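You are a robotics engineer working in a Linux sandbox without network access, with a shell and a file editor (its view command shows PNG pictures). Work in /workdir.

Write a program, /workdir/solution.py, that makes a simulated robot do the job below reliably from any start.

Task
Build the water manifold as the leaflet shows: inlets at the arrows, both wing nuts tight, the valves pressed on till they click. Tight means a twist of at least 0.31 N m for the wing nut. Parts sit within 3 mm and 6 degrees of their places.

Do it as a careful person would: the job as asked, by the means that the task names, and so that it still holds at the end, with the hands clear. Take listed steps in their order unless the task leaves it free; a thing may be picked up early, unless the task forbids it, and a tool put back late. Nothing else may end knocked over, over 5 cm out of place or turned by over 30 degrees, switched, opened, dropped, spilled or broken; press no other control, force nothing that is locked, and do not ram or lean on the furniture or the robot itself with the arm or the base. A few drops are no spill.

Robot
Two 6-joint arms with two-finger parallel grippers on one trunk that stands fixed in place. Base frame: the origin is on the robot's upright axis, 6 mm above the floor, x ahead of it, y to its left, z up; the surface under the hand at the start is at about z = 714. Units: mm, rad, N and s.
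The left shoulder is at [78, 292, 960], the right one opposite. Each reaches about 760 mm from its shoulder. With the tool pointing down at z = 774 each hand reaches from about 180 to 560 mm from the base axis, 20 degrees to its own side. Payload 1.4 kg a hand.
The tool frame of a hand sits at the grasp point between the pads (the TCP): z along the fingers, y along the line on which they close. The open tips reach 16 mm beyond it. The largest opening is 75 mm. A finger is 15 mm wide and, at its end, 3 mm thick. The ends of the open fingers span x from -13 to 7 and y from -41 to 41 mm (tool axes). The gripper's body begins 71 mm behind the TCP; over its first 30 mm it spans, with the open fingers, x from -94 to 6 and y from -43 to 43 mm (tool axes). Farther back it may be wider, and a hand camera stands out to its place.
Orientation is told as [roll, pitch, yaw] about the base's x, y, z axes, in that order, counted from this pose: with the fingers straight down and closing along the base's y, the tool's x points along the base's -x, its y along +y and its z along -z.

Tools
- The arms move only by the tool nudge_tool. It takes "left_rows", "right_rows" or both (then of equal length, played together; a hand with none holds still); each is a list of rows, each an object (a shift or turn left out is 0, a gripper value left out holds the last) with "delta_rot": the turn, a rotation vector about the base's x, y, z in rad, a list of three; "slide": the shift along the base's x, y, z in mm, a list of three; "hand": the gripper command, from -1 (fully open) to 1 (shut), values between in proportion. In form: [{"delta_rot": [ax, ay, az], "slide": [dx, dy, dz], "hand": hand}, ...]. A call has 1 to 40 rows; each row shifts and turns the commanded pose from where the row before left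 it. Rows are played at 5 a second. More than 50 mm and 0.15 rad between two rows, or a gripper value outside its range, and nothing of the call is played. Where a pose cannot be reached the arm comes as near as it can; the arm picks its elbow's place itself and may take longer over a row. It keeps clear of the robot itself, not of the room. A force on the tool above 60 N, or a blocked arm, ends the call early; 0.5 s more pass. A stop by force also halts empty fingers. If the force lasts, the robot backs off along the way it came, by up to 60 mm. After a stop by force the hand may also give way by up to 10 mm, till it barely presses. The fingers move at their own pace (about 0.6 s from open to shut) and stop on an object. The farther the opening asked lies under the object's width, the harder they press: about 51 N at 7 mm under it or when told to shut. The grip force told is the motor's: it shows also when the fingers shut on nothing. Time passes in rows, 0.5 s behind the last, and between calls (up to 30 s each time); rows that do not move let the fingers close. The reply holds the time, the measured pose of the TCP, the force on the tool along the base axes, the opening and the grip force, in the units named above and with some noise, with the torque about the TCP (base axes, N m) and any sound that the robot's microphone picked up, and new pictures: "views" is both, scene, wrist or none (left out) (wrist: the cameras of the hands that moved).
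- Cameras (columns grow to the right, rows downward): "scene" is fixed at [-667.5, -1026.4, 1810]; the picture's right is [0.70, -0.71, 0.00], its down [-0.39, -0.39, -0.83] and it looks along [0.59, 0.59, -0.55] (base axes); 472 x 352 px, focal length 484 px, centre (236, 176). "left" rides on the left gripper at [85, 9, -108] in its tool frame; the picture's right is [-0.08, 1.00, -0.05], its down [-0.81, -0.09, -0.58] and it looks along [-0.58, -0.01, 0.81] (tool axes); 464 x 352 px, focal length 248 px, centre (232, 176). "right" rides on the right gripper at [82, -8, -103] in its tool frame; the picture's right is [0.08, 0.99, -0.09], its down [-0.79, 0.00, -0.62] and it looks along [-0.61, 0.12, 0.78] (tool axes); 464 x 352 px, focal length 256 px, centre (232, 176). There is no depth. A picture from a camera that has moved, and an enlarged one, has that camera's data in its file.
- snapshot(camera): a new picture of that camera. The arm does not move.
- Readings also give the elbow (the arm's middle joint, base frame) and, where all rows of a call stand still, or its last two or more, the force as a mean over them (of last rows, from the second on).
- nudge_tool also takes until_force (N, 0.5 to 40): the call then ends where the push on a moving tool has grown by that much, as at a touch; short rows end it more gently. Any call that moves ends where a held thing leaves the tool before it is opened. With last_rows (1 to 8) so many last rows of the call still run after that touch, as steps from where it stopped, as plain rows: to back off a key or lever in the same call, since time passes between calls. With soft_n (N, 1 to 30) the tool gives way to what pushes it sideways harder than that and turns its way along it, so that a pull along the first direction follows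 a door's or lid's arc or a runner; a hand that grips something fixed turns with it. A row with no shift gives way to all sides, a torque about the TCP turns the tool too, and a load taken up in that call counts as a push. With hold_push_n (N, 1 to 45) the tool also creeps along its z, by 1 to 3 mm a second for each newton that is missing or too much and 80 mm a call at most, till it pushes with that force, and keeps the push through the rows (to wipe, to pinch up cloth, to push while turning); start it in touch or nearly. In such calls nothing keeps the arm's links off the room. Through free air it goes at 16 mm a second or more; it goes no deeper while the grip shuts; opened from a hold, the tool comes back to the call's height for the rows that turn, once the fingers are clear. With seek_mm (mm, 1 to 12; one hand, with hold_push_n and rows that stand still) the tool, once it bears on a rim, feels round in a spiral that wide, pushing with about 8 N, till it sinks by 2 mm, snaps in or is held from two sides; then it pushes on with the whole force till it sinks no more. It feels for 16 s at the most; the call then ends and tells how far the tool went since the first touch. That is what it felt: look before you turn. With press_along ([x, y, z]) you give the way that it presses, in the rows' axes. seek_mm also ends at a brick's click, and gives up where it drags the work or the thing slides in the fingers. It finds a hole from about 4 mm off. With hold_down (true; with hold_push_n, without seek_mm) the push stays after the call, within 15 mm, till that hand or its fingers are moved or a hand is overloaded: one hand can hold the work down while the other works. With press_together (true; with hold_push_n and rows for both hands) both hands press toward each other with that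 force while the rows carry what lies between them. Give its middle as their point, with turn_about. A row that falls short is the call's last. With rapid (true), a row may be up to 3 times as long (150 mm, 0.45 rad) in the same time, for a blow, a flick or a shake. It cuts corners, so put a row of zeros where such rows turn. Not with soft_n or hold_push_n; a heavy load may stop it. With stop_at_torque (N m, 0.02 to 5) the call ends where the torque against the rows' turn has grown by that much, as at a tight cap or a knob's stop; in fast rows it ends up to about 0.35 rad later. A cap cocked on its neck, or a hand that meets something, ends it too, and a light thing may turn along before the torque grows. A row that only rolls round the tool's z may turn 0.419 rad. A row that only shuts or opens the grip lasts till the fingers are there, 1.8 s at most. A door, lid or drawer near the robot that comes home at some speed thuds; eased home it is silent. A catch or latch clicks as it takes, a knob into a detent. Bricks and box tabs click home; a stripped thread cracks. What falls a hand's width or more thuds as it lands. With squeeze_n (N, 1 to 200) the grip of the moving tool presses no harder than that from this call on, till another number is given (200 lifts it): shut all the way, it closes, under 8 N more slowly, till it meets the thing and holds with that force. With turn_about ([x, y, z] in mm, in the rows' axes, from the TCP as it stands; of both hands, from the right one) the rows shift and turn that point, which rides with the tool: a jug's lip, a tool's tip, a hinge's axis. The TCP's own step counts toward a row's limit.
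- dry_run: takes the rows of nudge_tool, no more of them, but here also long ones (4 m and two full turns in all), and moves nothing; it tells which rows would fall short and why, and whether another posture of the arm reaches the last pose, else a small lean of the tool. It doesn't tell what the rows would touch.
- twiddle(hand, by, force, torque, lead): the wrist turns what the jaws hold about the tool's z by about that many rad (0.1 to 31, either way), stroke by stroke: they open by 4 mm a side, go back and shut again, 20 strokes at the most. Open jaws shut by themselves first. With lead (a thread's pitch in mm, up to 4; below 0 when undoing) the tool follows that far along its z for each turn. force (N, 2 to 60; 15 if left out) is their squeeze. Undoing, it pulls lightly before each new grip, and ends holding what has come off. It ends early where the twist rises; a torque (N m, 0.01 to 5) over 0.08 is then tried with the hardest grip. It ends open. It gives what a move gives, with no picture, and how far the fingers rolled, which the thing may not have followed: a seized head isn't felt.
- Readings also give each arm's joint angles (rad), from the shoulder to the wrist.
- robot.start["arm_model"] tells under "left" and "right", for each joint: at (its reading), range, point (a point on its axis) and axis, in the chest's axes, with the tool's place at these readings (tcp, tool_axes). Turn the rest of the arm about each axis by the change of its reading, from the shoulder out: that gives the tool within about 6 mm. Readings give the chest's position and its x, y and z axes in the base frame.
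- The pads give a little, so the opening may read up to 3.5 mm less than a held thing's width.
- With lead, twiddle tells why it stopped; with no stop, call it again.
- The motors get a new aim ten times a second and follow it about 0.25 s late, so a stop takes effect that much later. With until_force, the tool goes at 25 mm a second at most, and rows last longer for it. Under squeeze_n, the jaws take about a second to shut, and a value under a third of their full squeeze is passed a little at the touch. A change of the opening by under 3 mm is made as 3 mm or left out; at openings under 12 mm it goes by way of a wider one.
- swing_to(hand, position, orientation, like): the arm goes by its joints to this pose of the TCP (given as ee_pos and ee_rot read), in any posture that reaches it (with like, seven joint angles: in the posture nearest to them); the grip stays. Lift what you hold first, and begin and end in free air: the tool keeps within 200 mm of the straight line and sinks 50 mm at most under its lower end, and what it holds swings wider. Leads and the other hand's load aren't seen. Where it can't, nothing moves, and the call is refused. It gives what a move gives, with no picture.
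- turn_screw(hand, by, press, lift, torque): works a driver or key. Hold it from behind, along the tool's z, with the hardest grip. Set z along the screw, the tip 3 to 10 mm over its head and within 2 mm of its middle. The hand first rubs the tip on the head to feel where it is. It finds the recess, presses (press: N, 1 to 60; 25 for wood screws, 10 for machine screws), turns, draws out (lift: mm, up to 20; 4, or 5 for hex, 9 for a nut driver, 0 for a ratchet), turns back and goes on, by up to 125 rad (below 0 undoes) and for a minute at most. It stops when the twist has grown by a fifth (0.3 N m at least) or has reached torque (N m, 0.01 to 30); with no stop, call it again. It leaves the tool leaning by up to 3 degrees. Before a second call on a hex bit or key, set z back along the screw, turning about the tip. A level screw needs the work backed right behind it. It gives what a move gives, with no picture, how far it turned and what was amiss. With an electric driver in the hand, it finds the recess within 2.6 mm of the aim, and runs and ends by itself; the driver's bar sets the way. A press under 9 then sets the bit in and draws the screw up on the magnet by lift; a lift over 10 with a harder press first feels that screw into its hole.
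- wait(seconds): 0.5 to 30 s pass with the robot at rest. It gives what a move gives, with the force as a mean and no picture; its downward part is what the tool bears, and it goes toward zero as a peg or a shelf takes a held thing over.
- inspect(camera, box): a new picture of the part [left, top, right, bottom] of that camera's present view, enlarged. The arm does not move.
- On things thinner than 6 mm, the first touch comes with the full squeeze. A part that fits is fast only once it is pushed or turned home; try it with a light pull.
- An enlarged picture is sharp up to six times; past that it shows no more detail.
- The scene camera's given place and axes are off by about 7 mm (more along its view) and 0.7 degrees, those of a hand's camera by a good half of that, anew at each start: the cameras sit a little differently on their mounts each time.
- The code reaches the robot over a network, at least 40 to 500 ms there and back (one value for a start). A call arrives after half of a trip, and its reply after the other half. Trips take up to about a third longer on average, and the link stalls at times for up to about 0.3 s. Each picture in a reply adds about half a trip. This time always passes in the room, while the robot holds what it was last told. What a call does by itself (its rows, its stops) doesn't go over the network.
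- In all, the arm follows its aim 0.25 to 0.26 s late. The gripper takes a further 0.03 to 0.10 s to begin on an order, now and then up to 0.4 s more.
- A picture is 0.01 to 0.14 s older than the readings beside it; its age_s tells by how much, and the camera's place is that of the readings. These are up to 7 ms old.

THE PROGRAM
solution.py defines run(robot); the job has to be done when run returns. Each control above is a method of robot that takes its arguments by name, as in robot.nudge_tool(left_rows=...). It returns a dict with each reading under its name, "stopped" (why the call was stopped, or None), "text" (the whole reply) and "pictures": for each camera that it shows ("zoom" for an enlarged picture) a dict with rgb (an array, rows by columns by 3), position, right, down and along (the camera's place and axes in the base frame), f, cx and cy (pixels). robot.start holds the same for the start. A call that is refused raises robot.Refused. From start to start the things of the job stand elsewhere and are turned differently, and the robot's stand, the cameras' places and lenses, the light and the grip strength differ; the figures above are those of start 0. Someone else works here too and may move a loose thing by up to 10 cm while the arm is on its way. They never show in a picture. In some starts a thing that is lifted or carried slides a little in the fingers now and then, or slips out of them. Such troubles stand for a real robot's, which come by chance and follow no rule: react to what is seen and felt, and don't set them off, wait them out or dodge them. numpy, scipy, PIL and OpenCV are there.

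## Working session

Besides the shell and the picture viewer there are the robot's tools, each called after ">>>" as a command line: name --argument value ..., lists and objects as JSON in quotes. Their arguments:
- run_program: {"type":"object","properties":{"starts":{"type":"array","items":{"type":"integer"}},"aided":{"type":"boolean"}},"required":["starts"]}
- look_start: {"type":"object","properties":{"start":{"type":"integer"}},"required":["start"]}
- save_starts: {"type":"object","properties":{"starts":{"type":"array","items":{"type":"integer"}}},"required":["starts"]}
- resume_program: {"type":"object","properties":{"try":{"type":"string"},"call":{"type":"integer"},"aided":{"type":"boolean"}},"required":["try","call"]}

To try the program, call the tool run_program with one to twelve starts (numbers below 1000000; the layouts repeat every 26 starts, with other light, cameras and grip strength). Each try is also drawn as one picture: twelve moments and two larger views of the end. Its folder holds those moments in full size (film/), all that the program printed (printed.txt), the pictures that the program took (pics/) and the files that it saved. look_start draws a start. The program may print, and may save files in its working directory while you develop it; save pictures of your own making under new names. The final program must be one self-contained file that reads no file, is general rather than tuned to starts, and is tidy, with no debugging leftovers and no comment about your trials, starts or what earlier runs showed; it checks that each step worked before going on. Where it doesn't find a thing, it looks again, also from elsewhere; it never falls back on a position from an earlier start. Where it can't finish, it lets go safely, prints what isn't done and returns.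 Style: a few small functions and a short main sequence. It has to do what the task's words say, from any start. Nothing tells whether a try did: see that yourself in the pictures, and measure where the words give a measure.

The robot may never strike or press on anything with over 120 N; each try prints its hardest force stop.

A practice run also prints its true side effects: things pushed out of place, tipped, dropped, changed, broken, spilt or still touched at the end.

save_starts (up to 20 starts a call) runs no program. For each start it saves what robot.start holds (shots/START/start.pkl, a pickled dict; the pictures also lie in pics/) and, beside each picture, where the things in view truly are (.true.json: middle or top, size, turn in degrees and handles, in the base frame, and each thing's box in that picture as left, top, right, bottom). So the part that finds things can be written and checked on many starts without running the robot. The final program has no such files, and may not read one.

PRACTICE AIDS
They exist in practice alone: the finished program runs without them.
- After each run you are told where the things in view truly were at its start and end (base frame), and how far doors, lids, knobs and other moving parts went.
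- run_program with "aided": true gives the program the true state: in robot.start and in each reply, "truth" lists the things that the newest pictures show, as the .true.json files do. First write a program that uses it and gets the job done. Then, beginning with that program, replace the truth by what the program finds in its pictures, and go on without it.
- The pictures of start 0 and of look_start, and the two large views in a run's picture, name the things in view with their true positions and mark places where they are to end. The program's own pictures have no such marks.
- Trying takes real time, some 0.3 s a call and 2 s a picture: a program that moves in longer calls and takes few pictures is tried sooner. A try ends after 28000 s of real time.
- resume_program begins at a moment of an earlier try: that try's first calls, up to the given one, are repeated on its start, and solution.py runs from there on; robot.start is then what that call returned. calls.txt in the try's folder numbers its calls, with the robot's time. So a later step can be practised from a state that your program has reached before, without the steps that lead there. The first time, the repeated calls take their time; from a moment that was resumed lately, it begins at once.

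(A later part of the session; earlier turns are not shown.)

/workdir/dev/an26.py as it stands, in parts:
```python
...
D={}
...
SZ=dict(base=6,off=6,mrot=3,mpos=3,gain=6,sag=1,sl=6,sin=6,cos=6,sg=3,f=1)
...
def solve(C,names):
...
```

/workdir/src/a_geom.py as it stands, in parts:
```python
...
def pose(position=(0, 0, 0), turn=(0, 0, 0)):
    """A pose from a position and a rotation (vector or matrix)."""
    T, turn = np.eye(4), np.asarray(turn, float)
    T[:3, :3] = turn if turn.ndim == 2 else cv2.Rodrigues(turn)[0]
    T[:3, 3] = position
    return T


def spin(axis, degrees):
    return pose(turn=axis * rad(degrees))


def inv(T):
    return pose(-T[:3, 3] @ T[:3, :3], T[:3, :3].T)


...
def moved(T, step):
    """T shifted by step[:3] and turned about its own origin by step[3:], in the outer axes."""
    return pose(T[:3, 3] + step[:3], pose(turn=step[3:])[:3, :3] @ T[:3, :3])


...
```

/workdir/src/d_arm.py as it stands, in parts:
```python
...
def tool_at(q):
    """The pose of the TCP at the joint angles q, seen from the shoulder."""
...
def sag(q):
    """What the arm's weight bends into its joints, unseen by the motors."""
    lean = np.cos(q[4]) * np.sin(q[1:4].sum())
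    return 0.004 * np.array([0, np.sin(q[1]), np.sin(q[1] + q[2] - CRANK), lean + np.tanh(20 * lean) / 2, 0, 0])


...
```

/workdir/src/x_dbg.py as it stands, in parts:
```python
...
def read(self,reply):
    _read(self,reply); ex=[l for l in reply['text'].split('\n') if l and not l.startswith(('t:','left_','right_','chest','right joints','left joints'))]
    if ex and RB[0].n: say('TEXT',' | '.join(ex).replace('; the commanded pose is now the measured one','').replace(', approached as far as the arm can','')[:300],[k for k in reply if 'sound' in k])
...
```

```bash
cd /workdir && cat src/f_plan.py src/g_job.py
```

```text
# ---------------------------------------------------------------- planning

HOVER = 45


class Relief:
    """How high things stand over the table, on a 1 mm grid."""
    CORNER, CELLS = np.array([-400, -700]), np.array([900, 1400])

    def __init__(self, things):
        self.grown = {0: np.full(self.CELLS, TABLE, np.float32)}
        solids = [carry(T, corners) for shape, T in [FIXTURES, *things] for corners in shape.corners]
        for corners in sorted(solids, key=lambda c: c[:, 2].max()):
            cells = np.int32(np.round(corners[:, :2] - self.CORNER))
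            cv2.fillConvexPoly(self.grown[0], cv2.convexHull(cells[:, ::-1].copy()), corners[:, 2].max())

    def under(self, points, margin):
        """The height of the highest thing within a margin (mm) round each point."""
        if margin not in self.grown:
            self.grown[margin] = cv2.dilate(self.grown[0], cv2.getStructuringElement(cv2.MORPH_ELLIPSE, (2 * margin + 1,) * 2))
        cells = np.clip(points[..., :2] - self.CORNER + 0.5, 0, self.CELLS - 1).astype(int)
        return self.grown[margin][cells[..., 0], cells[..., 1]]

    def clearance(self, poses, points, margin):
        """The least height of the points over the relief, at each of the poses."""
        points = points @ poses[:, :3, :3].transpose(0, 2, 1) + poses[:, None, :3, 3]
        return (points[..., 2] - self.under(points, margin)).min(1)


def raised(T, height):
    return pose(Z * height) @ T


def awkwardness(arm, relief, tools, width, grace=0):
    """A cost for each tool pose with the jaws round a width: endless where it can't be reached or hits something."""
    cost = np.full(len(tools), np.inf)
    index = np.flatnonzero((tools[:, 2, 2] < -0.3) & (np.abs(tools[:, 2, 1]) < (0.5 if width > 0 else 0.8)))
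    index = index[arm.leeway(raised(tools[index], HOVER)) > -grace / 50]
    leeway = arm.leeway(tools[index])
    tight, roomy = (relief.clearance(tools[index], hand_points(width + PLAY), margin) for margin in (1, 5))
    lean, reach = np.arccos(np.clip(-tools[index, 2, 2], -1, 1)), np.linalg.norm((tools[index] - arm.base)[:, :2, 3], axis=1)
    cost[index] = lean ** 2 + (reach / 600) ** 6 + 10 * np.maximum(0.12 - leeway, 0) + 2 * (roomy < 0)
    cost[index[(leeway < -grace / 50) | (tight < -grace)]] = np.inf
    for q in arm.shunned:
        cost[index] += 2 * (np.abs(arm.joints(raised(tools[index], HOVER)) - q).max(1) < 0.15)
    return cost


def overlean(part, grasps):
    """The cost of fitting the part with the hand leaning as in these grasps."""
    return (np.maximum(np.degrees(np.arccos(np.clip(-grasps[..., 2, 2], -1, 1))) - part.slant, 0) / 6) ** 2


def resting_places(part, relief, tries):
    """Free, flat spots for the part: pairs of the pose in which it is let go and that in which it comes to rest."""
    random, places, points = np.random.default_rng(tries), [], part.shape.points[::7]
    for _ in range(tries):
        stance, tilt = part.rests[random.integers(len(part.rests))]
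        x, y, yaw = random.triangular(-175, -175, 140), random.uniform(-450, 450), 10 * random.integers(36)
        T = pose((x, y, 0)) @ spin(Z, yaw) @ part.stances[stance]
        T[0, 3] += max(TABLE_EDGE + 25 - carry(T, points)[:, 0].min(), 0)
        at = carry(T, points)
        foot, level = at[:, 2] < 2, floor_at(at).min()
        if (floor_at(at[foot] + np.sign(at[foot]) * 12) == level).all():
            if (relief.under(at, 12) <= level + np.where(foot, 0, at[:, 2])).all():
                tilted = T @ spin(unit(X + random.choice((0, 0, 0.3, -0.3)) * Y), tilt)
                places.append((raised(tilted, level - carry(tilted, points)[:, 2].min()), raised(T, level)))
    return places


class Plan:
    """The least awkward way to bring a part to one of its seats, in up to four moves by either arm."""

    def __init__(self, arms, part, relief, seats, stopovers, effort):
        self.arms, self.part, self.relief, self.seats, self.origin = arms, part, relief, len(seats), len(seats + stopovers)
        pairs = [(T, T) for T in (*seats, *stopovers, part.T)] + resting_places(part, relief, 25 * effort)
        self.places, self.rests = map(np.array, zip(*pairs))
        self.left = np.where(np.arange(len(pairs)) < self.seats, 0, np.inf)
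        putting, taking = self.costs(self.places[:effort]), self.costs(self.rests[self.seats:effort])
        putting[..., :self.seats] += overlean(part, part.grasps)[:, None]
        for _ in range(4):
            self.onward = (putting + self.left[:effort]).min(2)
            self.rate(slice(self.seats, effort), taking)

    def rate(self, some, taking):
        """Work out what is left to do from some of the resting places, given the costs of taking the part there."""
        risk = 3 + 10 * (1 - np.vecdot(self.rests[some, :, 2], self.places[some, :, 2]))
        self.left[some] = risk + (taking + self.onward[..., None]).min((0, 1))

    def costs(self, places, grace=0):
        """The cost of each arm's holding the part in each grasp at each of the places."""
        part = self.part
        cost = np.zeros((len(self.arms), len(part.grasps), len(places))) + part.costs[:, None]
        for (i, arm), width in itertools.product(enumerate(self.arms), set(part.widths)):
            some = part.widths == width
            tools = (places @ part.grasps[some, None]).reshape(-1, 4, 4)
            cost[i, some] += awkwardness(arm, self.relief, tools, width, grace).reshape(some.sum(), len(places))
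        return cost

    def totals(self):
        """The cost of the whole way for each arm and first grasp; those that only just fail are a last resort."""
        strict, lenient = (self.costs(levelled(self.part)[None], grace)[..., 0] for grace in (0, 1.5))
        return np.minimum(strict, lenient + 2) + self.onward

    def cost(self):
        return self.totals().min()

    def grasp(self, inertia=2):
        """The arm, grasp and width with which to take the part from where it lies, or None."""
        T = levelled(self.part)
        away = [np.abs(arm.joints(raised(T, HOVER) @ self.part.grasps) - arm.q).max(1) for arm in self.arms]
        total = self.totals() + inertia * np.minimum(away, 0.3)
        arm, index = np.unravel_index(total.argmin(), total.shape)
        if total.min() < np.inf:
            return self.arms[arm], inv(self.part.T) @ T @ self.part.grasps[index], self.part.widths[index]

    def destination(self, arm, grasp, width):
        """The number of the place to which to bring the part in the grasp that came about; the seats come first."""
        strict, lenient = (awkwardness(arm, self.relief, self.places @ grasp, width, grace) for grace in (0, 4))
        cost = (np.minimum(strict, lenient + 3) + lenient) / 2
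        cost[:self.seats] += overlean(self.part, grasp) / 2
        fresh = [i for i in np.argsort(cost)[:80] if i > self.origin and self.left[i] == np.inf]
        self.rate(fresh, self.costs(self.rests[fresh]))
        cost += np.minimum(np.abs(arm.joints(raised(self.places, HOVER) @ grasp) - arm.q).max(1), 0.25) * 4
        cost += np.r_[self.left[:self.seats], np.minimum(self.left[self.seats:], 100)]
        cost[self.origin] = 200
        return cost.argmin()


def levelled(part):
    """The part's pose; for a lying wing nut, the nearest one in which it lies with its wings level."""
    T = part.T
    if part.name != "wing nut" or T[2, 2] > 0.7:
        return T
    pitch, tips = 90 if T[2, 2] > -0.25 else 119, carry(T, 12 * Z)
    tips[2] = floor_at(tips) + WING_HEIGHT[pitch] if tips[2] < floor_at(tips) + 12 else tips[2]
    return pose(tips, Z * np.arctan2(T[0, 2], -T[1, 2])) @ spin(X, pitch) @ spin(Z, 180 * (T[2, 1] < 0)) @ pose(-12 * Z)


# ---------------------------------------------------------------- keeping track of the parts

LOOKOUTS = [(-20, -270), (90, -300), (-20, 270), (90, 300), (-120, 330), (0, 460), (200, 330), (-150, 120), (0, 0),
            (-150, -120), (-120, -330), (0, -460), (200, -330)]


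class Job:
    """The arms, and where everything is known to be."""

    def __init__(self, robot):
        self.arms, self.parts, self.leaflet = [Arm(robot, side) for side in SIDES], kit(), None
        self.busy, self.lost = None, {}

    def placed(self, but=None):
        return [(part.shape, part.T) for part in self.parts if part.T is not None and part is not but]

    def relief(self, but=None):
        return Relief([BOARD, self.leaflet, *self.placed(but)])

    def lose(self, part, T):
        part.T, self.lost[part] = None, T[:2, 3]

    def use(self, arm):
        """Get the other arm out of this one's way."""
        if self.busy not in (None, arm):
            self.travel(self.busy, parked(self.busy))
        self.busy = arm

    def travel(self, arm, goal, part=None, grasp=None):
        """Go to the joint angles goal over everything in the way, perhaps with a part in the hand."""
        self.use(arm)
        points, relief = hand_points(round(arm.opening)), self.relief(part)
        if part is not None:
            points = np.vstack([points, carry(inv(grasp), part.shape.points[::7])])

        def room(path):
            tools = np.array([arm.base @ tool_at(q) for q in path])
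            return np.c_[relief.clearance(tools, points, 20), 200 * arm.leeway(tools)]

        def climb(q):
            tools = np.array([raised(arm.base @ tool_at(q), height) for height in range(0, 120, 12)])
            enough = (room(arm.joints(tools))[:, 0] > 20) | np.r_[arm.leeway(tools[1:]) < 0, True]
            return [q, *arm.joints(tools[1:enough.argmax() + 1])]

        for least in (0, 0.25):
            up, down = climb(arm.q), climb(goal)[::-1]
            needed = np.minimum(20, room([up[-1], down[0]]).min(0) - 2)
            over = max((arc(up[-1], down[0], lift) for lift in np.arange(least, 0.75, 0.05)),
                       key=lambda path: min((room(path) - needed).min(), 0))
            if arm.drive([*up[1:], *over, *down[1:]]):
                return True
        arm.shunned.append(goal)
        return False


def find_leaflet(job, arm):
    """Where the leaflet stands behind the backboard."""
    arm.move(lookout(arm, (170, 0, 0), 480, 0, 35))
    view, sheet = arm.picture(), leaflet()
    sight_board(arm, view)
    hand = [(gripper(arm.opening, margin=2), arm.tool)]
    fits = [fit([view], sheet, pose((x, y, -10)), hand, (15, 0.03), (12, 8, 4, 2))[:2]
            for x in (150, 180) for y in range(-200, 201, 25)]
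    job.leaflet = sheet, max(fits, key=lambda f: merit(view, sheet, *f, hand))[0]


def visible(view, part, T, others):
    """The share of the part, at the pose T, that the view shows."""
    points, eye = carry(T, part.shape.points[::7]), view.camera[:3, 3]
    depth, _ = first_hit(others, eye, unit(points - eye))
    return np.mean(view.shows(view.project(points)) & (depth > np.linalg.norm(points - eye, axis=1) - 2))


def refit(view, part, T, others):
    """The pose near T at which the view shows the part, or None."""
    middle, scale = carry(T, part.middle), 7 / np.sqrt(part.size)
    coarse, fine = view.shrunk(1.5 * scale, middle), view.shrunk(min(3 * scale, 2), middle)
    turns = range(0, 360, 15) if "valve" in part.name else range(-45, 46, 15) if part.name == "wing nut" else [0]
    guesses, fits = [slide(coarse, part.shape, T @ spin(Z, turn), 14, others, 2) for turn in turns], []
    for start, _ in [(T, 0), *sorted(guesses, key=lambda g: -merit(coarse, part.shape, *g, others))[:2]]:
        rough = fit([coarse], part.shape, start, others, (3, 0.1), (5, 3, 2))[0]
        fits.append(fit([fine], part.shape, rough, others, (3, 0.1), (4, 3, 2))[:2])
    T, share = max(fits, key=lambda f: merit(fine, part.shape, *f, others))
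    return T if share > min(part.share - 0.05, 0.6) else None


def examine(job, arm, part, T):
    """Take a close look at a part that should be at T. Returns its pose, or None if it isn't there."""
    view = arm.picture(carry(T, part.middle), 1.6 * part.size)
    return refit(view, part, T, [(gripper(arm.opening), arm.tool), BOARD, *job.placed(part)])


def grounded(part, T):
    """The pose T, moved onto the table or the job board if it is nearly there."""
    points = carry(T, part.shape.points)
    height = (points[:, 2] - floor_at(points)).min()
    return raised(T, -height) if abs(height) < 4 else T


def take_stock(job, arm):
    """Forget the loose parts that are no longer where the camera should see them, and look for all that are missing."""
    view = arm.picture()
    sight_board(arm, view, job.placed())
    hand = gripper(arm.opening, margin=2), arm.tool
    for part in job.parts:
        if part.T is not None and not part.fitted:
            others = [hand, BOARD, *job.placed(part)]
            if visible(view, part, part.T, others) > 0.8 and refit(view, part, part.T, others) is None:
                part.T = None
    for name in ("red bar", "blue bar", "red valve", "blue valve", "strap", "wing nut"):
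        tried = []
        while missing := [part for part in job.parts if part.name == name and part.T is None]:
            part, others = missing[0], [hand, BOARD, job.leaflet, *job.placed()]
            fresh = [s for s in spots(view, part.colour, others) if all(np.linalg.norm(s - t) > 5 for t in tried)]
            if not fresh or len(tried) > 4:
                break
            tried.append(fresh[0])
            close = arm.picture(on_level(view, fresh[0], 10), 60 + 1.3 * part.size)
            T, share = search(close, part, view.rays(fresh[0]), others)
            if share > part.share and visible(close, part, T, others) > 0.7:
                part.T = grounded(part, T)


def look_at(job, x, y, yaw=0):
    arm = min(job.arms, key=lambda arm: np.linalg.norm(arm.base[:2, 3] - (x, y)) - 60 * (arm is job.busy))
    job.travel(arm, lookout(arm, (x, y, 0), 360 - abs(yaw), yaw))
    take_stock(job, arm)


def survey(job, enough):
    """Look for the parts just lost where they were last, then all over the table until enough() are found."""
    while job.lost:
        part, place = job.lost.popitem()
        for yaw in (0, 60, -60):
            if part.T is None:
                look_at(job, *place, yaw)
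    for yaw, place in itertools.product((0, -60, 60), LOOKOUTS):
        if enough():
            return
        look_at(job, *place, yaw)
```

```bash
cd /workdir && cat src/h_move.py; cat src/x_dbg.py src/x_full.py src/x_res.py src/x_cal.py
```

```text
# ---------------------------------------------------------------- taking and putting down

class Hold:
    """A part in a hand."""

    def __init__(self, job, arm, part, grasp, width):
        self.job, self.arm, self.part, self.grasp, self.width = job, arm, part, grasp, width

    T = property(lambda self: self.arm.tool @ inv(self.grasp))

    def check(self):
        """See where the hand is and how the part sits in it."""
        if self.arm.opening < self.width - 7:
            raise Slipped
        sight_board(self.arm, self.arm.picture(), [(self.part.shape, self.T), *self.job.placed(self.part)])
        seen = examine(self.job, self.arm, self.part, self.T)
        if seen is not None:
            self.grasp = inv(seen) @ self.arm.tool

    def wiggle(self):
        """Bear down lightly on the part while nudging it round and to and fro."""
        k = np.arange(1, 17)
        swell, none = np.sqrt(np.sin(np.pi * k / 17)), np.zeros(16)
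        self.arm.bear(self.arm.tool, self.T[:3, 3], np.c_[1.5 * swell * np.cos(1.26 * k), 1.5 * swell * np.sin(1.26 * k),
                                                          -np.minimum(k, 4), none, none, 300 * swell * np.sin(0.79 * k)])

    def lower(self, place, wiggles):
        """Let the part down to the place, wiggling where it catches. Returns how far above the place it stays."""
        for _ in range(10):
            before = self.T[2, 3] - place[2, 3]
            self.arm.line(raised(place, max(before - 8, -2)) @ self.grasp, 2, learn=False)
            height = self.T[2, 3] - place[2, 3]
            if height < 1.5 or (before - height < 3 and not wiggles):
                break
            if before - height < 3:
                self.wiggle()
                wiggles -= 1
        return height

    def let_go(self, fall=np.eye(4)):
        """Open the jaws, rise, and see where the part has stayed."""
        job, arm, part = self.job, self.arm, self.part
        part.T = self.T
        arm.relax()
        arm.set_jaws(roomy_opening(job.relief(part), part, self.grasp, self.width))
        part.T = part.T @ fall
        arm.line(hover(job.relief(part), arm.tool, 75), 8)
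        arm.set_jaws(75)
        sight_board(arm, arm.picture(), job.placed())
        locate(job, arm, part)


def locate(job, arm, part):
    """Note where a close look shows the part to be. Returns the pose as seen, or None if the part is gone."""
    seen = examine(job, arm, part, part.T)
    if seen is None:
        job.lose(part, part.T)
        take_stock(job, arm)
    else:
        part.T = grounded(part, seen)
    return seen


def roomy_opening(relief, part, grasp, width):
    """How far the jaws can well open round the part where it lies."""
    for opening in (width + 3 * PLAY, width + 2 * PLAY):
        points = hand_points(opening)
        if relief.clearance((part.T @ grasp)[None], points, 4)[0] > -2 and part.shape.clearance(inv(grasp), points).min() > 2:
            return opening
    return width + PLAY


def hover(relief, T, opening):
    """A pose well above the tool pose T and above all that stands round it."""
    return raised(T, max(HOVER, 12 - relief.clearance(T[None], hand_points(opening), 10)[0]))


def approach(job, plan):
    """Bring a hand over the part and see it from there. Returns the arm, grasp, width and seen pose, or None."""
    part, seen = plan.part, None
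    for inertia in (2, 4, 12, 36, 100):
        if part.T is None or (choice := plan.grasp(inertia)) is None:
            return None
        arm, grasp, width = choice
        opening = roomy_opening(plan.relief, part, grasp, width)
        above = hover(plan.relief, part.T @ grasp, opening)
        arm.set_jaws(opening)
        if seen is not None and max(gap(arm.tool, above)) < 12:
            return arm, grasp, width, seen
        seen = locate(job, arm, part) if job.travel(arm, arm.joints(above)) else None


def take(job, plan):
    """Pick the part up. Returns the hold, or None if that failed."""
    part, found = plan.part, approach(job, plan)
    if found is None:
        return None
    arm, grasp, width, seen = found
    by_wings, above = width == WING_SPAN, hover(plan.relief, seen @ grasp, width + PLAY)
    arm.line(raised(seen @ grasp, 24), 6)
    arm.descend(raised(seen @ grasp, 4 * by_wings), 1.5)
    if by_wings:
        arm.line(raised(seen @ grasp, -3), 2, learn=False)
    job.lose(part, part.T)
    arm.set_jaws(0, squeeze_n=SQUEEZE if by_wings else 200)
    reached = inv(seen) @ arm.tool
    reached[:3, 3] += grasp[:3, 1] * ((grasp - reached)[:3, 3] @ grasp[:3, 1])
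    held = abs(arm.opening - width + 1) < 4
    if held:
        arm.load = part.weight
    else:
        arm.shunned.append(arm.joints(above))
        arm.set_jaws(max(width, arm.opening) + PLAY)
    arm.line(above, 8)
    return Hold(job, arm, part, reached, width) if held else None


def hindrance(part, relief, way):
    """How ill it would suit to push the part 30 mm that way: into things, next to them, or away from the robot."""
    at = np.array([carry(pose(way * length) @ part.T, part.shape.points[::5]) for length in (4, 9, 15, 22, 30)])
    return (30 * np.mean(relief.under(at, 0) > at[..., 2] + 2) + 10 * np.mean(relief.under(at[-1], 14) > at[-1, :, 2] + 2)
            + 30 * (at[..., 0].min() < TABLE_EDGE + 20) + way[0] * max(part.T[0, 3], 20) / 20)


def best_push(job, part, seed, count=20000):
    """The arm and three tool poses of a stroke in which the shut fingertips get behind the part and push it free."""
    random, points, relief = np.random.default_rng(seed), carry(part.T, part.shape.points[::3]), job.relief(part)
    ways = np.array([spin(Z, yaw)[:3, 0] for yaw in range(0, 360, 15)])
    turns = np.array([spin(Z, side) @ spin(Y, -lean) @ leaning(yaw, 0) @ pose(-16 * Z)
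                      for side in (-30, 0, 30) for lean in range(0, 51, 10) for yaw in range(-120, 121, 15)])
    index, bend, target = random.integers(24, size=count), random.integers(-3, 4, count), random.choice(points, count)
    inward, onward, offsets = ways[(index + bend) % 24], ways[index], points - target[:, None]
    lane = np.abs(np.vecdot(offsets, np.cross(Z, inward)[:, None])) < 5
    target += inward * np.where(lane & (offsets[..., 2] > -1), np.vecdot(offsets, inward[:, None]), 0).min(1)[:, None]
    tools = np.array([random.choice(turns, count)] * 3)
    tools[..., :3, 3] += target + [-random.uniform(6, 20, (count, 1)) * inward, 2 * inward, 2 * inward + 22 * onward]
    cost = (np.array([hindrance(part, relief, way) for way in ways])[index] + np.abs(bend) / 8
            + np.abs(np.cross(onward, points.mean(0) - target)[:, 2]) / 6 + np.maximum(8 - (lane * offsets[..., 2]).max(1), 0))
    cost = cost + [sum(awkwardness(arm, ground, raised(some, -1), -PLAY) for ground, some in zip((job.relief(), relief, relief), tools)) / 2
                   for arm in job.arms]
    arm, best = np.unravel_index(cost.argmin(), cost.shape)
    if cost.min() == np.inf:
        raise Trouble(f"a {part.name} lies out of reach")
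    return job.arms[arm], tools[:, best]


def dislodge(job, plan, attempt):
    """Push a part that lies too far off or too close to something, unless a closer look shows that it can be taken."""
    part, before = plan.part, carry(plan.part.T, plan.part.middle)
    arm, tools = best_push(job, part, attempt)
    job.travel(arm, arm.joints(hover(job.relief(), tools[0], 75)))
    seen = locate(job, arm, part)
    if seen is None or plan.grasp() is not None or np.linalg.norm(carry(seen, part.middle) - before) > 12:
        return
    first, middle, last = pose(carry(seen, part.middle) - before) @ tools
    arm.set_jaws(0, squeeze_n=200)
    arm.line(raised(first, 25), 6)
    arm.descend(first, 2)
    for tool in (middle, last):
        arm.line(tool, 3, learn=False)
    arm.line(hover(plan.relief, arm.tool, 75), 8)
    arm.set_jaws(75)
    job.lose(part, arm.tool)


def deliver(plan, hold):
    """Carry the part to its seat or to a resting place, and leave it there. Tells whether it went home."""
    for _ in range(6):
        hold.check()
        index = plan.destination(hold.arm, hold.grasp, hold.width)
        place = plan.places[index]
        above = hover(plan.relief, place @ hold.grasp, hold.width)
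        if max(gap(hold.arm.tool, above)) > 20:
            hold.job.travel(hold.arm, hold.arm.joints(above), hold.part, hold.grasp)
        elif index >= plan.origin:
            hold.arm.line(raised(place, 8) @ hold.grasp, 6)
            hold.lower(place, 0)
            hold.let_go(inv(place) @ plan.rests[index])
            return False
        elif insert(hold, place):
            home = "valve" not in hold.part.name or press_home(hold)
            hold.let_go()
            return home and index < plan.seats
        else:
            hold.arm.line(above, 6)
            hold.arm.shunned.append(hold.arm.q)
            plan.left[:plan.seats] = np.inf
    raise Trouble(f"no place for the {hold.part.name} could be reached")


# ---------------------------------------------------------------- fitting

TWIST = 0.7    # N m as the wrist reads it: the 0.31 asked for, the joint's friction and a good margin


def insert(hold, seat):
    """Set the part into its seat, trying a little to each side where it catches. Tells whether it went in."""
    clear = min(STUD_TOP + 5 - seat[2, 3], 30)
    for x, y in ((0, 0), (0, 0), (1.2, 0), (-1.2, 0), (0, 1.5), (0, -1.5)):
        place = pose((x, y, 0)) @ seat
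        hold.arm.line(raised(place, clear + 10) @ hold.grasp, 5)
        hold.check()
        hold.arm.descend(raised(place, clear) @ hold.grasp, 1.2)
        if hold.lower(place, 2) < 3.2 and gap(hold.T, seat)[0] < 6:
            return True
    return False


def press_home(hold):
    """Press the valve down harder and harder until it clicks. Tells whether it did."""
    arm, start, point = hold.arm, hold.arm.tool, hold.T[:3, 3]
    for force in range(8, 57, 8):
        went = arm.bear(start, point, np.outer(np.arange(force - 6, force + 1, 2), (0, 0, -1, 0, 0, 0)))
        clicked = "snap" in arm.news or "click" in arm.news
        if clicked or not went:
            break
    arm.bear(start, point, np.outer(np.arange(force if went else 8, 5, -3), (0, 0, -1, 0, 0, 0)))
    return clicked


def swing(arm, hub, start, end):
    """Joint angles that swing the fingertips round the pose hub, from one yaw to another, as upright as the arm can."""
    path = []
    for yaw in np.linspace(start, end, int(abs(end - start) / 6) + 2)[1:]:
        tools = np.array([hub @ spin(Y, -lean) @ leaning(yaw, 0) @ pose((0.5, 0, -16)) for lean in range(20)])
        path.append(arm.joints(tools[np.argmax(np.minimum(arm.leeway(raised(tools, 10)), 0.02))]))
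    return path


def sight_nut(job, arm, nut):
    """Note how high the nut stands on its stud, and how it is turned."""
    sight_board(arm, arm.picture(), job.placed(nut))
    foot, others = nut.T[:3, 3], [(gripper(arm.opening), arm.tool), BOARD, *job.placed(nut)]
    view = arm.picture(foot + 9 * Z, 70).shrunk(2, foot)
    guesses = [slide(view, nut.shape, pose(foot) @ spin(Z, yaw), 8, others) for yaw in range(0, 180, 6)]
    fits = [fit([view], nut.shape, T, others, (2, 0.05), (3, 2, 2))[:2] for T, _ in sorted(guesses, key=lambda g: -g[1])[:4]]
    seen = max(fits, key=lambda f: f[1])[0]
    nut.T = pose((*foot[:2], np.clip(seen[2, 3], NUT_SEAT, THREAD_START + 2))) @ spin(Z, heading(seen[:3, 0]))


def stroke(arm, hub, yaw, twist):
    """Grip the nut's hub at that yaw and turn it on, in short steps once it drags. Returns the yaw and twist reached."""
    arm.drive(swing(arm, raised(hub, 10), 90, yaw))
    start = arm.base @ tool_at(swing(arm, hub, yaw, yaw)[0])
    if arm.descend(start, 1.8):
        arm.set_jaws(0, squeeze_n=200)
    if abs(arm.opening - HUB + 1) > 3:
        return yaw, None
    while yaw > -90 and twist < TWIST:
        end = max(yaw - (45 if twist < 0.25 else 12), -90)
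        arm.drive(swing(arm, raised(hub, -1), yaw, end), learn=False)
        yaw, twist = end, arm.torque[2]
    return yaw, twist


def tighten(job, nut):
    """Turn the nut down, half a turn at a time, until it is tight on the strap. Tells whether it stayed on its stud."""
    nut.T = pose((0, np.sign(nut.T[1, 3]) * BRACKET_Y, THREAD_START + 1))
    middle = np.r_[nut.T[:2, 3], NUT_SEAT + 5.5]
    arm = min(job.arms, key=lambda arm: np.linalg.norm(arm.base[:3, 3] - middle))
    hub, twist, misses = pose(middle) @ spin(Z, heading(middle - arm.base[:3, 3])), 0, 0
    job.travel(arm, swing(arm, raised(hub, 30), 90, 90)[0])
    arm.set_jaws(52)
    for _ in range(30):
        sight_nut(job, arm, nut)
        hub[2, 3] = max(middle[2], nut.T[2, 3] + 1)
        yaw, felt = stroke(arm, hub, (heading(nut.T[:3, 0] @ hub[:3, :3]) + 60) % 180 - 72, twist)
        twist, misses = (twist, misses + 1) if felt is None else (felt, 0)
        arm.relax()
        arm.set_jaws(52)
        if twist >= TWIST or misses == 3:
            arm.line(raised(arm.tool, 30), 8)
            if not misses and nut.T[2, 3] > NUT_SEAT + 4:
                raise Trouble("a wing nut jams above its strap")
            return not misses
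        arm.drive(swing(arm, raised(hub, 10), yaw, 90))
    raise Trouble("a wing nut does not get tight")


def seats(job, part):
    """The poses in which the part may be fitted and that are still free."""
    if "bar" in part.name:
        poses = [pose((BAR_X[part.colour], 0, BAR_SEAT)) @ spin(Z, 90)]
    elif "valve" in part.name:
        poses = [pose((BAR_X[part.colour], y, VALVE_SEAT)) @ spin(Z, 180) for y in both(STUB_Y)]
    else:
        z, step = (STRAP_SEAT, 180) if part.name == "strap" else (THREAD_START, 15)
        poses = [pose((0, y, z)) @ spin(Z, yaw) for y in both(BRACKET_Y) for yaw in range(0, 360, step)]
    taken = [other.T[1, 3] > 0 for other in job.parts if other.fitted and other.name == part.name]
    return [T for T in poses if (T[1, 3] > 0) not in taken]


def stopovers(job, part):
    """The first bar may change hands in the other one's seat."""
    return [] if any(other.fitted for other in job.parts) else [pose((-BAR_X[part.colour], 0, BAR_SEAT)) @ spin(Z, 90)]


def advance(job, part, plan):
    """Make one move of the plan. Tells whether the part is now fitted and seen to sit in its place."""
    hold = take(job, plan)
    if hold is None or not deliver(plan, hold) or part.T is None:
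        return False
    if not any(gap(part.T, T)[0] < 4.5 and gap(part.T, T)[1] < 10 for T in plan.places[:plan.seats]):
        return False
    if part.name == "wing nut" and not tighten(job, part):
        job.lose(part, part.T)
    return part.T is not None


def install(job, name):
    """Fit the handiest loose part of that name."""
    loose = [part for part in job.parts if part.name == name and not part.fitted]
    for move in range(16):
        survey(job, lambda: any(part.T is not None for part in loose))
        plans = [Plan(job.arms, part, job.relief(part), seats(job, part), stopovers(job, part), 200 + 30 * move)
                 for part in loose if part.T is not None]
        if not plans:
            raise Trouble(f"a {name} was not found")
        plan = min(plans, key=Plan.cost)
        try:
            if plan.grasp() is None:
                dislodge(job, plan, move)
            elif advance(job, plan.part, plan):
                plan.part.fitted = True
        except Slipped:
            job.lose(plan.part, job.busy.tool)
            job.busy.set_jaws(job.busy.opening + 2 * PLAY)
            job.busy.line(raised(job.busy.tool, 30), 10)
        job.busy.set_jaws(75)
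        if plan.part.fitted:
            return
    raise Trouble(f"a {name} could not be fitted")


# ---------------------------------------------------------------- the job

def get_bearings(job):
    """Find the backboard with both cameras, then the leaflet and the parts."""
    left, right = job.arms
    for arm in job.arms:
        arm.move(parked(arm))
    find_board(left)
    find_leaflet(job, left)
    left.move(parked(left))
    find_board(right)
    job.busy, looks = right, itertools.count()
    survey(job, lambda: next(looks) == len(LOOKOUTS) or len(job.placed()) == len(job.parts))


def build(job):
    for name in [part.name for part in job.parts if not part.fitted]:
        install(job, name)
    job.travel(job.busy, parked(job.busy))


def run(robot):
    job = Job(robot)
    get_bearings(job)
    build(job)


# ---- development hooks
import sys; sys.path.insert(0,'/workdir/dev')
from dbg import *
RB=[None]; NP=[0]
def show(T): return None if T is None else '[%s]'%' '.join('%.1f'%x for x in np.r_[T[:3,3],Rotation.from_matrix(T[:3,:3]).as_euler('xyz',degrees=True)])
def diff(A,B): return None if B is None else '[%s]'%' '.join('%.1f'%x for x in between(A,B)*[1,1,1,57.3,57.3,57.3])
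def say(*a): note('#%d t%.0f'%(RB[0].n,RB[0].t),*a)
def overlay(view,items,others,name):
    im=((view.rgb/255.)**.7*255).astype(np.uint8)
    for sh,T in items:
        idx,px,nm,ch=outline(view,sh,T,others)
        if not len(idx): continue
        off,tr=nearest_edges(view,px,nm,ch,3)
        for p,o,t in zip(px,off,tr): cv2.circle(im,tuple(np.round(p*16).astype(int)),10,(0,255,0) if abs(o)<1.5 and t>0.2 else (255,0,255),-1,cv2.LINE_AA,4)
    NP[0]+=1; cv2.putText(im,'%d %s'%(RB[0].n,name),(3,12),0,0.45,(255,255,0),1); os.makedirs('o',exist_ok=True); cv2.imwrite('o/%04d_%04d.jpg'%(RB[0].n,NP[0]),im[...,::-1])
def hook(name,after):
    f=globals()[name]
    def g(*a,**k):
        r=f(*a,**k); after(r,*a,**k); return r
    globals()[name]=g
def vkeep(view,part,T,others,**k): keep('v%04d'%RB[0].n,dict(rgb=view.rgb,f=view.f,cx=view.centre[0]+.5,cy=view.centre[1]+.5,camera=view.camera,part=part.name,T=T,tool=others[0][1],opening=JOB[0].busy.opening,placed=[(p.name,p.T) for p in JOB[0].parts if p.T is not None and p is not part],**k))
def _search(r,view,part,ray,others):
    say('search',part.name,show(r[0]),'%.2f vis %.2f'%(r[1],visible(view,part,r[0],others))); overlay(view,[(part.shape,r[0])],others,'search %s %.2f'%(part.name,r[1])); vkeep(view,part,r[0],others,ray=ray)
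def _refit(r,view,part,T,others):
    R=T if r is None else r; q=fit([view.shrunk(21/np.sqrt(part.size),carry(R,part.middle))],part.shape,R,others,(3,.1),(2,))[1]
    if sys._getframe(2).f_code.co_name!='take_stock' or r is None: say('refit',part.name,show(r),'d',diff(T,r),'%.2f'%q); overlay(view,[(part.shape,R)],others,'refit %s %.2f'%(part.name,q)); vkeep(view,part,T,others)
hook('search',_search); hook('refit',_refit)
hook('sight_board',lambda r,arm,view,others=():(r or say('sight failed'),overlay(view,[BOARD],[(gripper(arm.opening),arm.tool),*others],'board %s'%r)))
_learn=Arm.learn
CAL=[]
def learn(self,seen,inf): say('sight',self.side,diff(np.eye(4),seen)); CAL.append(dict(n=RB[0].n,side=self.side,motors=self.motors,slack=self.slack,camera=inv(seen)@self.camera,inf=inf,mount=self.mount.copy(),base=self.base,errors=self.errors,load=self.load,joints=self.reply[self.side+'_joint angles'])); _learn(self,seen,inf)
Arm.learn=learn
JOB=[None]
def checkpoint(job,name):
    arms=[{k:v for k,v in a.__dict__.items() if k not in('robot','lens')}|dict(lens=dict(rgb=a.lens.rgb,f=a.lens.f,cx=a.lens.centre[0]+.5,cy=a.lens.centre[1]+.5)) for a in job.arms]
    keep('cp_'+name,dict(arms=arms,parts=[(p.T,p.fitted) for p in job.parts],leaflet=job.leaflet[1],busy=job.arms.index(job.busy),n=RB[0].n))
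def restore(rb,path):
    d=pickle.load(open(path,'rb')); job=Job.__new__(Job); job.parts=kit(); job.arms=[]
    for a in d['arms']: A=Arm.__new__(Arm); A.__dict__.update(a,robot=rb,lens=View(a['lens'],np.eye(4))); job.arms.append(A)
    for p,(T,f) in zip(job.parts,d['parts'] if '/037' not in path else d['parts'][1::-1]+d['parts'][2:]): p.T,p.fitted=T,f
    job.leaflet=leaflet(),d['leaflet']; job.busy=job.arms[d['busy']]; job.lost={}; rb.n=d['n']; JOB[0]=job; return job
REC=[]
_play=Arm.play
def play(self,aims,hand=None,**o):
    r=_play(self,aims,hand,**o); REC.append(dict(n=RB[0].n,side=self.side,cmd=joints_at(self.aim),q=self.motors,F=self.force,M=np.array(self.reply[self.side+'_ft_torque']),ok=r,tool=self.tool,o=o))
    return r
Arm.play=play
def jac(q):
    T=tool_at(q); return np.array([between(T,tool_at(q+d)) for d in np.eye(6)*1e-5]).T*1e5
def state(arm,tag,ref=None):
    M=np.array(arm.reply[arm.side+'_ft_torque']); say(tag,show(arm.tool) if ref is None else diff(ref,arm.tool),'F',arm.force,'M',M,'lag',(joints_at(arm.aim)-arm.motors)*1000//1,'tau',jac(arm.motors).T@np.r_[arm.force/1000,M],'o',arm.opening)
_read=Arm.read
def read(self,reply):
    _read(self,reply); ex=[l for l in reply['text'].split('\n') if l and not l.startswith(('t:','left_','right_','chest','right joints','left joints'))]
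    if ex and RB[0].n: say('TEXT',' | '.join(ex).replace('; the commanded pose is now the measured one','').replace(', approached as far as the arm can','')[:300],[k for k in reply if 'sound' in k])
Arm.read=read

hook('take',lambda h,job,plan:say('take',plan.part.name,h and (h.arm.side,show(h.grasp),float(h.width),h.arm.opening,show(h.arm.tool))))
hook('best_push',lambda r,job,p,k:say('PUSH',p.name,show(p.T),show(r[1][0]),show(r[1][2])))
hook('insert',lambda r,hold,seat:say('insert',r,diff(seat,hold.T)))
hook('press_home',lambda r,hold:say('press',r,show(hold.T)))
hook('sight_nut',lambda r,job,arm,nut:0)
hook('stroke',lambda r,arm,hub,yaw,tw:say('stroke %.0f>%.0f'%(yaw,r[0]),r[1],arm.opening,'z %.1f'%[p for p in JOB[0].parts if p.name=='wing nut' and p.T is not None and gap(p.T,hub)[0]<20][0].T[2,3]))
hook('get_bearings',lambda r,job:(say('found',[(p.name,show(p.T)) for p in job.parts]),checkpoint(job,'0')))
hook('install',lambda p,job,name:(say('FITTED',name),checkpoint(job,str(sum(p.fitted for p in job.parts)))))
def mhook(cls,name,after):
    f=getattr(cls,name)
    def g(*a,**k):
        r=f(*a,**k); after(r,*a,**k); return r
    setattr(cls,name,g)
mhook(Arm,'descend',lambda r,a,g,w:r or say('descend failed',diff(g,a.tool)))
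mhook(Hold,'lower',lambda r,h,place,w:say('lower',diff(place,h.T),h.arm.force))
mhook(Hold,'wiggle',lambda r,h:say('wiggle',show(h.T)))
mhook(Plan,'destination',lambda r,pl,*a:say('dest',show(pl.places[r]),r-pl.seats,'%.1f'%pl.left[r]))
mhook(Plan,'cost',lambda r,pl:say('plan',pl.part.name,show(pl.part.T),'%.2f'%r))
mhook(Arm,'bear',lambda r,a,T,p,l:l[-1,2]<-20 and say('bear',l[-1,2],diff(T,a.tool),a.force,a.opening))
_run=run; _Job=Job.__init__
def _init(self,robot): JOB[0]=self; _Job(self,robot)
Job.__init__=_init
def run(robot):
    RB[0]=Log(robot)
    try: _run(RB[0]); say('END')
    except Exception as e:
        import traceback; say('CRASH',repr(e),'' if isinstance(e,Trouble) else traceback.format_exc()[-700:])
    keep('rec',REC); keep('cal',CAL)
# resume from a checkpoint named in /workdir/resume.txt
def run(robot):
    RB[0]=Log(robot); job=restore(RB[0],open('/workdir/resume.txt').read().strip())
    try: build(job); say('END')
    except Exception as e:
        import traceback; say('CRASH',repr(e),'' if isinstance(e,Trouble) else traceback.format_exc()[-700:])
    keep('rec',REC)
def run(robot):
    RB[0]=Log(robot); job=JOB[0]=Job(RB[0]); rng=np.random.default_rng(0)
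    for arm in job.arms: arm.move(parked(arm))
    for arm in job.arms:
        job.busy=arm; find_board(arm)
        for k in range(26):
            d=rng.uniform(260,400); lean=rng.uniform(-15,35)
            arm.move(lookout(arm,(rng.uniform(-100,40),SIDES[arm.side]*rng.uniform(-80,220),40),d,rng.uniform(-120,120),lean)); sight_board(arm,arm.picture())
        arm.move(parked(arm))
    keep('cal',CAL)
```

```bash
cd /workdir && cat dev/an26.py; echo ------; cat dev/an27.py; echo ------; cat dev/an28.py; cat dev/off.py; cat s.py
```

```text
exec(open('/workdir/dev/off.py').read())
from scipy.optimize import least_squares
np.set_printoptions(precision=0,suppress=True,linewidth=200)
D={}
for s in (19,24,17):
    C=pickle.load(open('/workdir/runs/040_start%d/d/cal.pkl'%s,'rb'))
    for side in SIDES: D[s,side[0]]=[c for c in C if c['side']==side][1:]
SZ=dict(base=6,off=6,mrot=3,mpos=3,gain=6,sag=1,sl=6,sin=6,cos=6,sg=3,f=1)
def model(p,c,ref):
    m=c['motors']; q=m+p['off']+sag(m)*(1+100*p['sag'])+c['slack']*(1+100*p['sl'])+p['gain']*(m-[0,.5,1.5,1,0,0])+p['sin']*np.sin(m)+p['cos']*np.cos(m)
    return moved(ref['base'],p['base']*[300,300,300,1,1,1])@tool_at(q)@pose(p['mpos']*300,p['mrot'])@ref['mount']
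def solve(C,names):
    def un(x):
        p={k:np.zeros(n) for k,n in SZ.items()}; i=0
        for k in names: p[k]=x[i:i+SZ[k]]; i+=SZ[k]
        return p
    def res(x):
        p=un(x); tip=inv(C[-1]['mount'])
        return np.r_[np.concatenate([between(model(p,c,C[-1])@tip,c['camera']@tip)*[1,1,1,200,200,200] for c in C]),x*3]
    r=least_squares(res,np.zeros(sum(SZ[k] for k in names))); e=r.fun[:6*len(C)].reshape(-1,6)
    return un(r.x),e
if __name__=='__main__':
  for names in (['base','off'],['base','off','mrot'],['base','off','mrot','mpos'],['base','off','gain'],['base','off','sl','sag'],['base','off','sin','cos']):
    print(names)
    for k,C in D.items():
        p,e=solve(C,names); print('  ',k,len(C),'%.2f %.2f'%(np.sqrt((e[:,:3]**2).sum(1).mean()),np.sqrt((e[:,3:]**2).sum(1).mean())*5),*[p[n]*(300 if n=='mpos' else 1000) for n in names[1:]])
------
exec(open('/workdir/dev/an26.py').read().split('if __name__')[0])
SZ.update(sh=3,tl=3,tr=3,br=3)
def model(p,c,ref):
    m=joints_at(pose(p['sh']*1000,p['br'])@tool_at(c['motors'])@pose(p['tl']*1000,p['tr'])); q=m+p['off']+sag(m)*(1+100*p['sag'])+c['slack']*(1+100*p['sl'])
    return moved(ref['base'],p['base']*[300,300,300,1,1,1])@tool_at(q)@pose(p['mpos']*300,p['mrot'])@ref['mount']
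for k,C in D.items():
    d=np.array([np.delete(c['joints'],2)*[1,1,1,1,1,1]-c['motors'] for c in C]); print(k,d.mean(0)*1000,d.std(0)*1000)
for names in (['base','off','sh'],['base','off','tl','tr']):
    print(names)
    for k,C in D.items():
        p,e=solve(C,names); print('  ',k,len(C),'%.2f %.2f'%(np.sqrt((e[:,:3]**2).sum(1).mean()),np.sqrt((e[:,3:]**2).sum(1).mean())*5),*[p[n]*(300 if n=='mpos' else 1000) for n in names[1:]],show(moved(C[-1]['base'],p['base']*[300,300,300,1,1,1])))
------
exec(open('/workdir/dev/an26.py').read().split('if __name__')[0])
C=D[19,'l']; p,e=solve(C,['base','off','mrot'])
B=inv(pose((460,71,742+7.5))@spin(Z,2))@pose((60,300,960)); print(show(B))
R=[]
for c,r in zip(C,e):
    T=inv(B)@c['camera']@inv(C[-1]['mount']); F=tool_at(c['motors']); d=between(F,T); A=spin(Z,np.degrees(c['motors'][0]))[:3,:3]
    R.append(np.r_[c['n'],c['motors']*100,c['motors'][1:4].sum()*100,d[:3]@A,d[3:]@A*1000,(joints_at(T)-c['motors'])*1000,r[:3]])
R=np.array(R); print(np.int32(R[np.argsort(R[:,7])]))
# offline: load solution.py with a fake robot
import sys,os,types,time
os.makedirs('/tmp/off',exist_ok=True); os.chdir('/tmp/off')
exec(compile(open('/workdir/solution.py').read(),'/workdir/solution.py','exec'))
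RB[0]=types.SimpleNamespace(n=0,t=0)
note=print
import sys,glob,re,collections
# s.py 037 -> one line per start
for d in sorted(glob.glob('/workdir/runs/%s*'%sys.argv[1]),key=lambda d:int(d.split('start')[1])):
    L=open(d+'/notes.txt').read().split('\n'); L=[l for l in L if l]
    c=lambda p:[l.split()[0][1:] for l in L if re.search(p,l)]
    end=[l for l in L if 'CRASH' in l or ' END' in l]
    out=[d.split('/')[-1],'fit %d'%len(c('FITTED')),'takes %d'%len(c(r"take .*\('"))]
    for n,p in(('notake',r'take .*None'),('norefit','refit.* None d'),('reach','out of reach'),('stop','TEXT.*(stopped|blocked)'),('heard',r'heard: (?!snap \[)'),('noins','insert False'),('nopress','press False'),('miss','stroke.*None'),('slip','left the tool|SLIP')):
        x=c(p)
        if x: out.append('%s:%s'%(n,','.join(x[:5])+('+%d'%(len(x)-5) if len(x)>5 else '')))
    print(*out,'|',end[0][:110] if end else 'NO END')
```

```bash
cd /workdir && cat > dev/an29.py <<'E'
exec(open('/workdir/dev/an26.py').read().split('if __name__')[0])
SZ.update(wr=3,pr=3,piv=3,sc=3)
def model(p,c,ref):
    m=c['motors']; q=m+p['off']+sag(m)*(1+100*p['sag'])+c['slack']*(1+100*p['sl'])+p['gain']*(m-[0,.5,1.5,1,0,0])
    P=pose(p['piv']*3000); T=tool_at(q)@P
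    T=moved(T,np.r_[p['sc']*T[:3,3],p['wr']+spin(Z,np.degrees(m[0]))[:3,:3]@p['pr']])@inv(P)
    return moved(ref['base'],p['base']*[300,300,300,1,1,1])@T@pose(p['mpos']*300,p['mrot'])@ref['mount']
for names in (['base','off','mrot'],['base','off','wr','mrot'],['base','off','pr','mrot'],['base','off','wr','piv','mrot'],['base','off','wr','pr','sc','mrot','mpos']):
    print(names)
    for k,C in D.items():
        p,e=solve(C,names); print('  ',k,len(C),'%.2f %.2f'%(np.sqrt((e[:,:3]**2).sum(1).mean()),np.sqrt((e[:,3:]**2).sum(1).mean())*5),*[p[n]*(300 if n=='mpos' else 3000 if n=='piv' else 1000) for n in names[1:]])
E
python3 dev/an29.py
```

```text
['base', 'off', 'mrot']
   (19, 'l') 31 4.61 4.49 [  0.   2. -43. 171.  26. -19.] [-8.  1. 35.]
   (19, 'r') 31 0.78 3.48 [ -0.   5.   6. -15. -11. -15.] [ 4. -4.  3.]
   (24, 'l') 31 0.72 3.00 [  0.  14.  -6.  19.  -6. -39.] [-2.  2. -1.]
   (24, 'r') 31 2.40 4.12 [ -2.  13. -12.  85.  18.   8.] [ 3.  0. -5.]
   (17, 'l') 31 2.19 3.26 [  1.  -1.   3. -77.  -5.   9.] [  4.  -2. -40.]
   (17, 'r') 31 0.83 2.88 [ -1.  15.  -6. -10. -21.  14.] [4. 1. 3.]
['base', 'off', 'wr', 'mrot']
   (19, 'l') 31 4.60 4.30 [ -1.   0. -43. 171.  29. -21.] [-3.  2. 10.] [-7.  0. 45.]
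   (19, 'r') 31 0.77 3.46 [ -1.   6.   6. -15.  -9. -15.] [-3. -1.  4.] [ 5. -4.  6.]
   (24, 'l') 31 0.69 2.82 [  1.  16.  -5.  16.  -8. -39.] [ 4.  3. -4.] [-2.  1. -5.]
   (24, 'r') 31 2.36 4.06 [ -2.   9. -13.  91.  18.   8.] [ 5. -7. -6.] [ 2.  0. -9.]
   (17, 'l') 31 2.19 3.22 [  1.  -1.   3. -77.  -6.   9.] [ 1. -0. -3.] [  3.  -3. -43.]
   (17, 'r') 31 0.82 2.73 [ -1.  17.  -5. -12. -17.  14.] [-5.  1.  4.] [5. 1. 6.]
['base', 'off', 'pr', 'mrot']
   (19, 'l') 31 4.58 4.35 [ -2.   3. -44. 175.  34. -20.] [-8. -5. 11.] [-7.  1. 44.]
   (19, 'r') 31 0.78 3.47 [ -1.   5.   6. -16. -10. -15.] [-1.  2.  3.] [ 5. -4.  5.]
   (24, 'l') 31 0.69 2.86 [  0.  11.  -5.  16.  -5. -38.] [-2.  5. -3.] [-3.  1. -5.]
   (24, 'r') 31 2.33 4.05 [ -1.  18. -13.  92.  12.   7.] [  6. -11.  -6.] [ 2.  1. -8.]
   (17, 'l') 31 2.18 3.21 [  1.  -2.   3. -78.  -7.   8.] [ 2.  2. -3.] [  3.  -3. -42.]
   (17, 'r') 31 0.82 2.82 [ -1.  14.  -5. -12. -18.  14.] [-3.  3.  2.] [5. 1. 4.]
['base', 'off', 'wr', 'piv', 'mrot']
   (19, 'l') 31 4.35 4.23 [ -2.   2. -36. 163.  28. 156.] [-0. -5. 12.] [-587.   70.  441.] [  -6.    1. -131.]
   (19, 'r') 31 0.76 3.47 [ -1.   7.   5. -15.  -9. -18.] [-3. -0.  5.] [ 16.  35. -22.] [ 6. -4. 10.]
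   (24, 'l') 31 0.66 2.83 [  1.  15.  -5.  16.  -8. -35.] [ 4.  2. -4.] [ 35.  64. -30.] [-2.  1. -9.]
   (24, 'r') 31 2.20 4.13 [  -0.    7.   -6.   83.   19. -187.] [  1.  -2. -13.] [-607.   -9.  437.] [  0.  -1. 182.]
   (17, 'l') 31 2.12 3.23 [  1.  -2.   8. -81.  -8.  51.] [ 3.  1. -4.] [ 491.  115. -201.] [  2.  -3. -87.]
   (17, 'r') 31 0.76 2.73 [ -1.  14.  -3. -11. -18.   9.] [-4.  0.  3.] [  91. -142.  -61.] [ 4.  1. 10.]
['base', 'off', 'wr', 'pr', 'sc', 'mrot', 'mpos']
   (19, 'l') 31 3.25 3.95 [375.  -2. -10. 131.  31. 230.] [ 1. 10.  0.] [-9.  2.  0.] [-52.  -1.  11.] [  -6.    0. -207.] [-0. -9.  3.]
   (19, 'r') 31 0.67 3.44 [-48.   0.   0.  -6. -10. -11.] [-0. -8.  2.] [2. 3. 2.] [8. 3. 1.] [ 5. -4.  3.] [-1. -0. -1.]
   (24, 'l') 31 0.65 2.75 [  7.  17.  -6.  18.  -4. -22.] [ 7.  2. -2.] [-7. -2. -2.] [ 1.  0. -2.] [ -2.   1. -22.] [ 0. -1. -0.]
   (24, 'r') 31 2.24 3.99 [25. 31. -5. 76.  9. 47.] [-15.   9.  -2.] [ 14. -17.  -2.] [-6. -7.  0.] [  1.   1. -45.] [ 1. -2.  2.]
   (17, 'l') 31 1.71 3.28 [286.  -7.  -5. -76.  -3.  -5.] [ -2. -16.  -1.] [-6. 13. -1.] [28. -5. -1.] [  3.  -2. -29.] [ 2. -1.  3.]
   (17, 'r') 31 0.58 2.75 [-54.  22. -14.   6. -19.  -8.] [-6.  1.  2.] [  1. -14.   2.] [13.  4. -3.] [ 5.  1. 28.] [-0.  1. -2.]
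```

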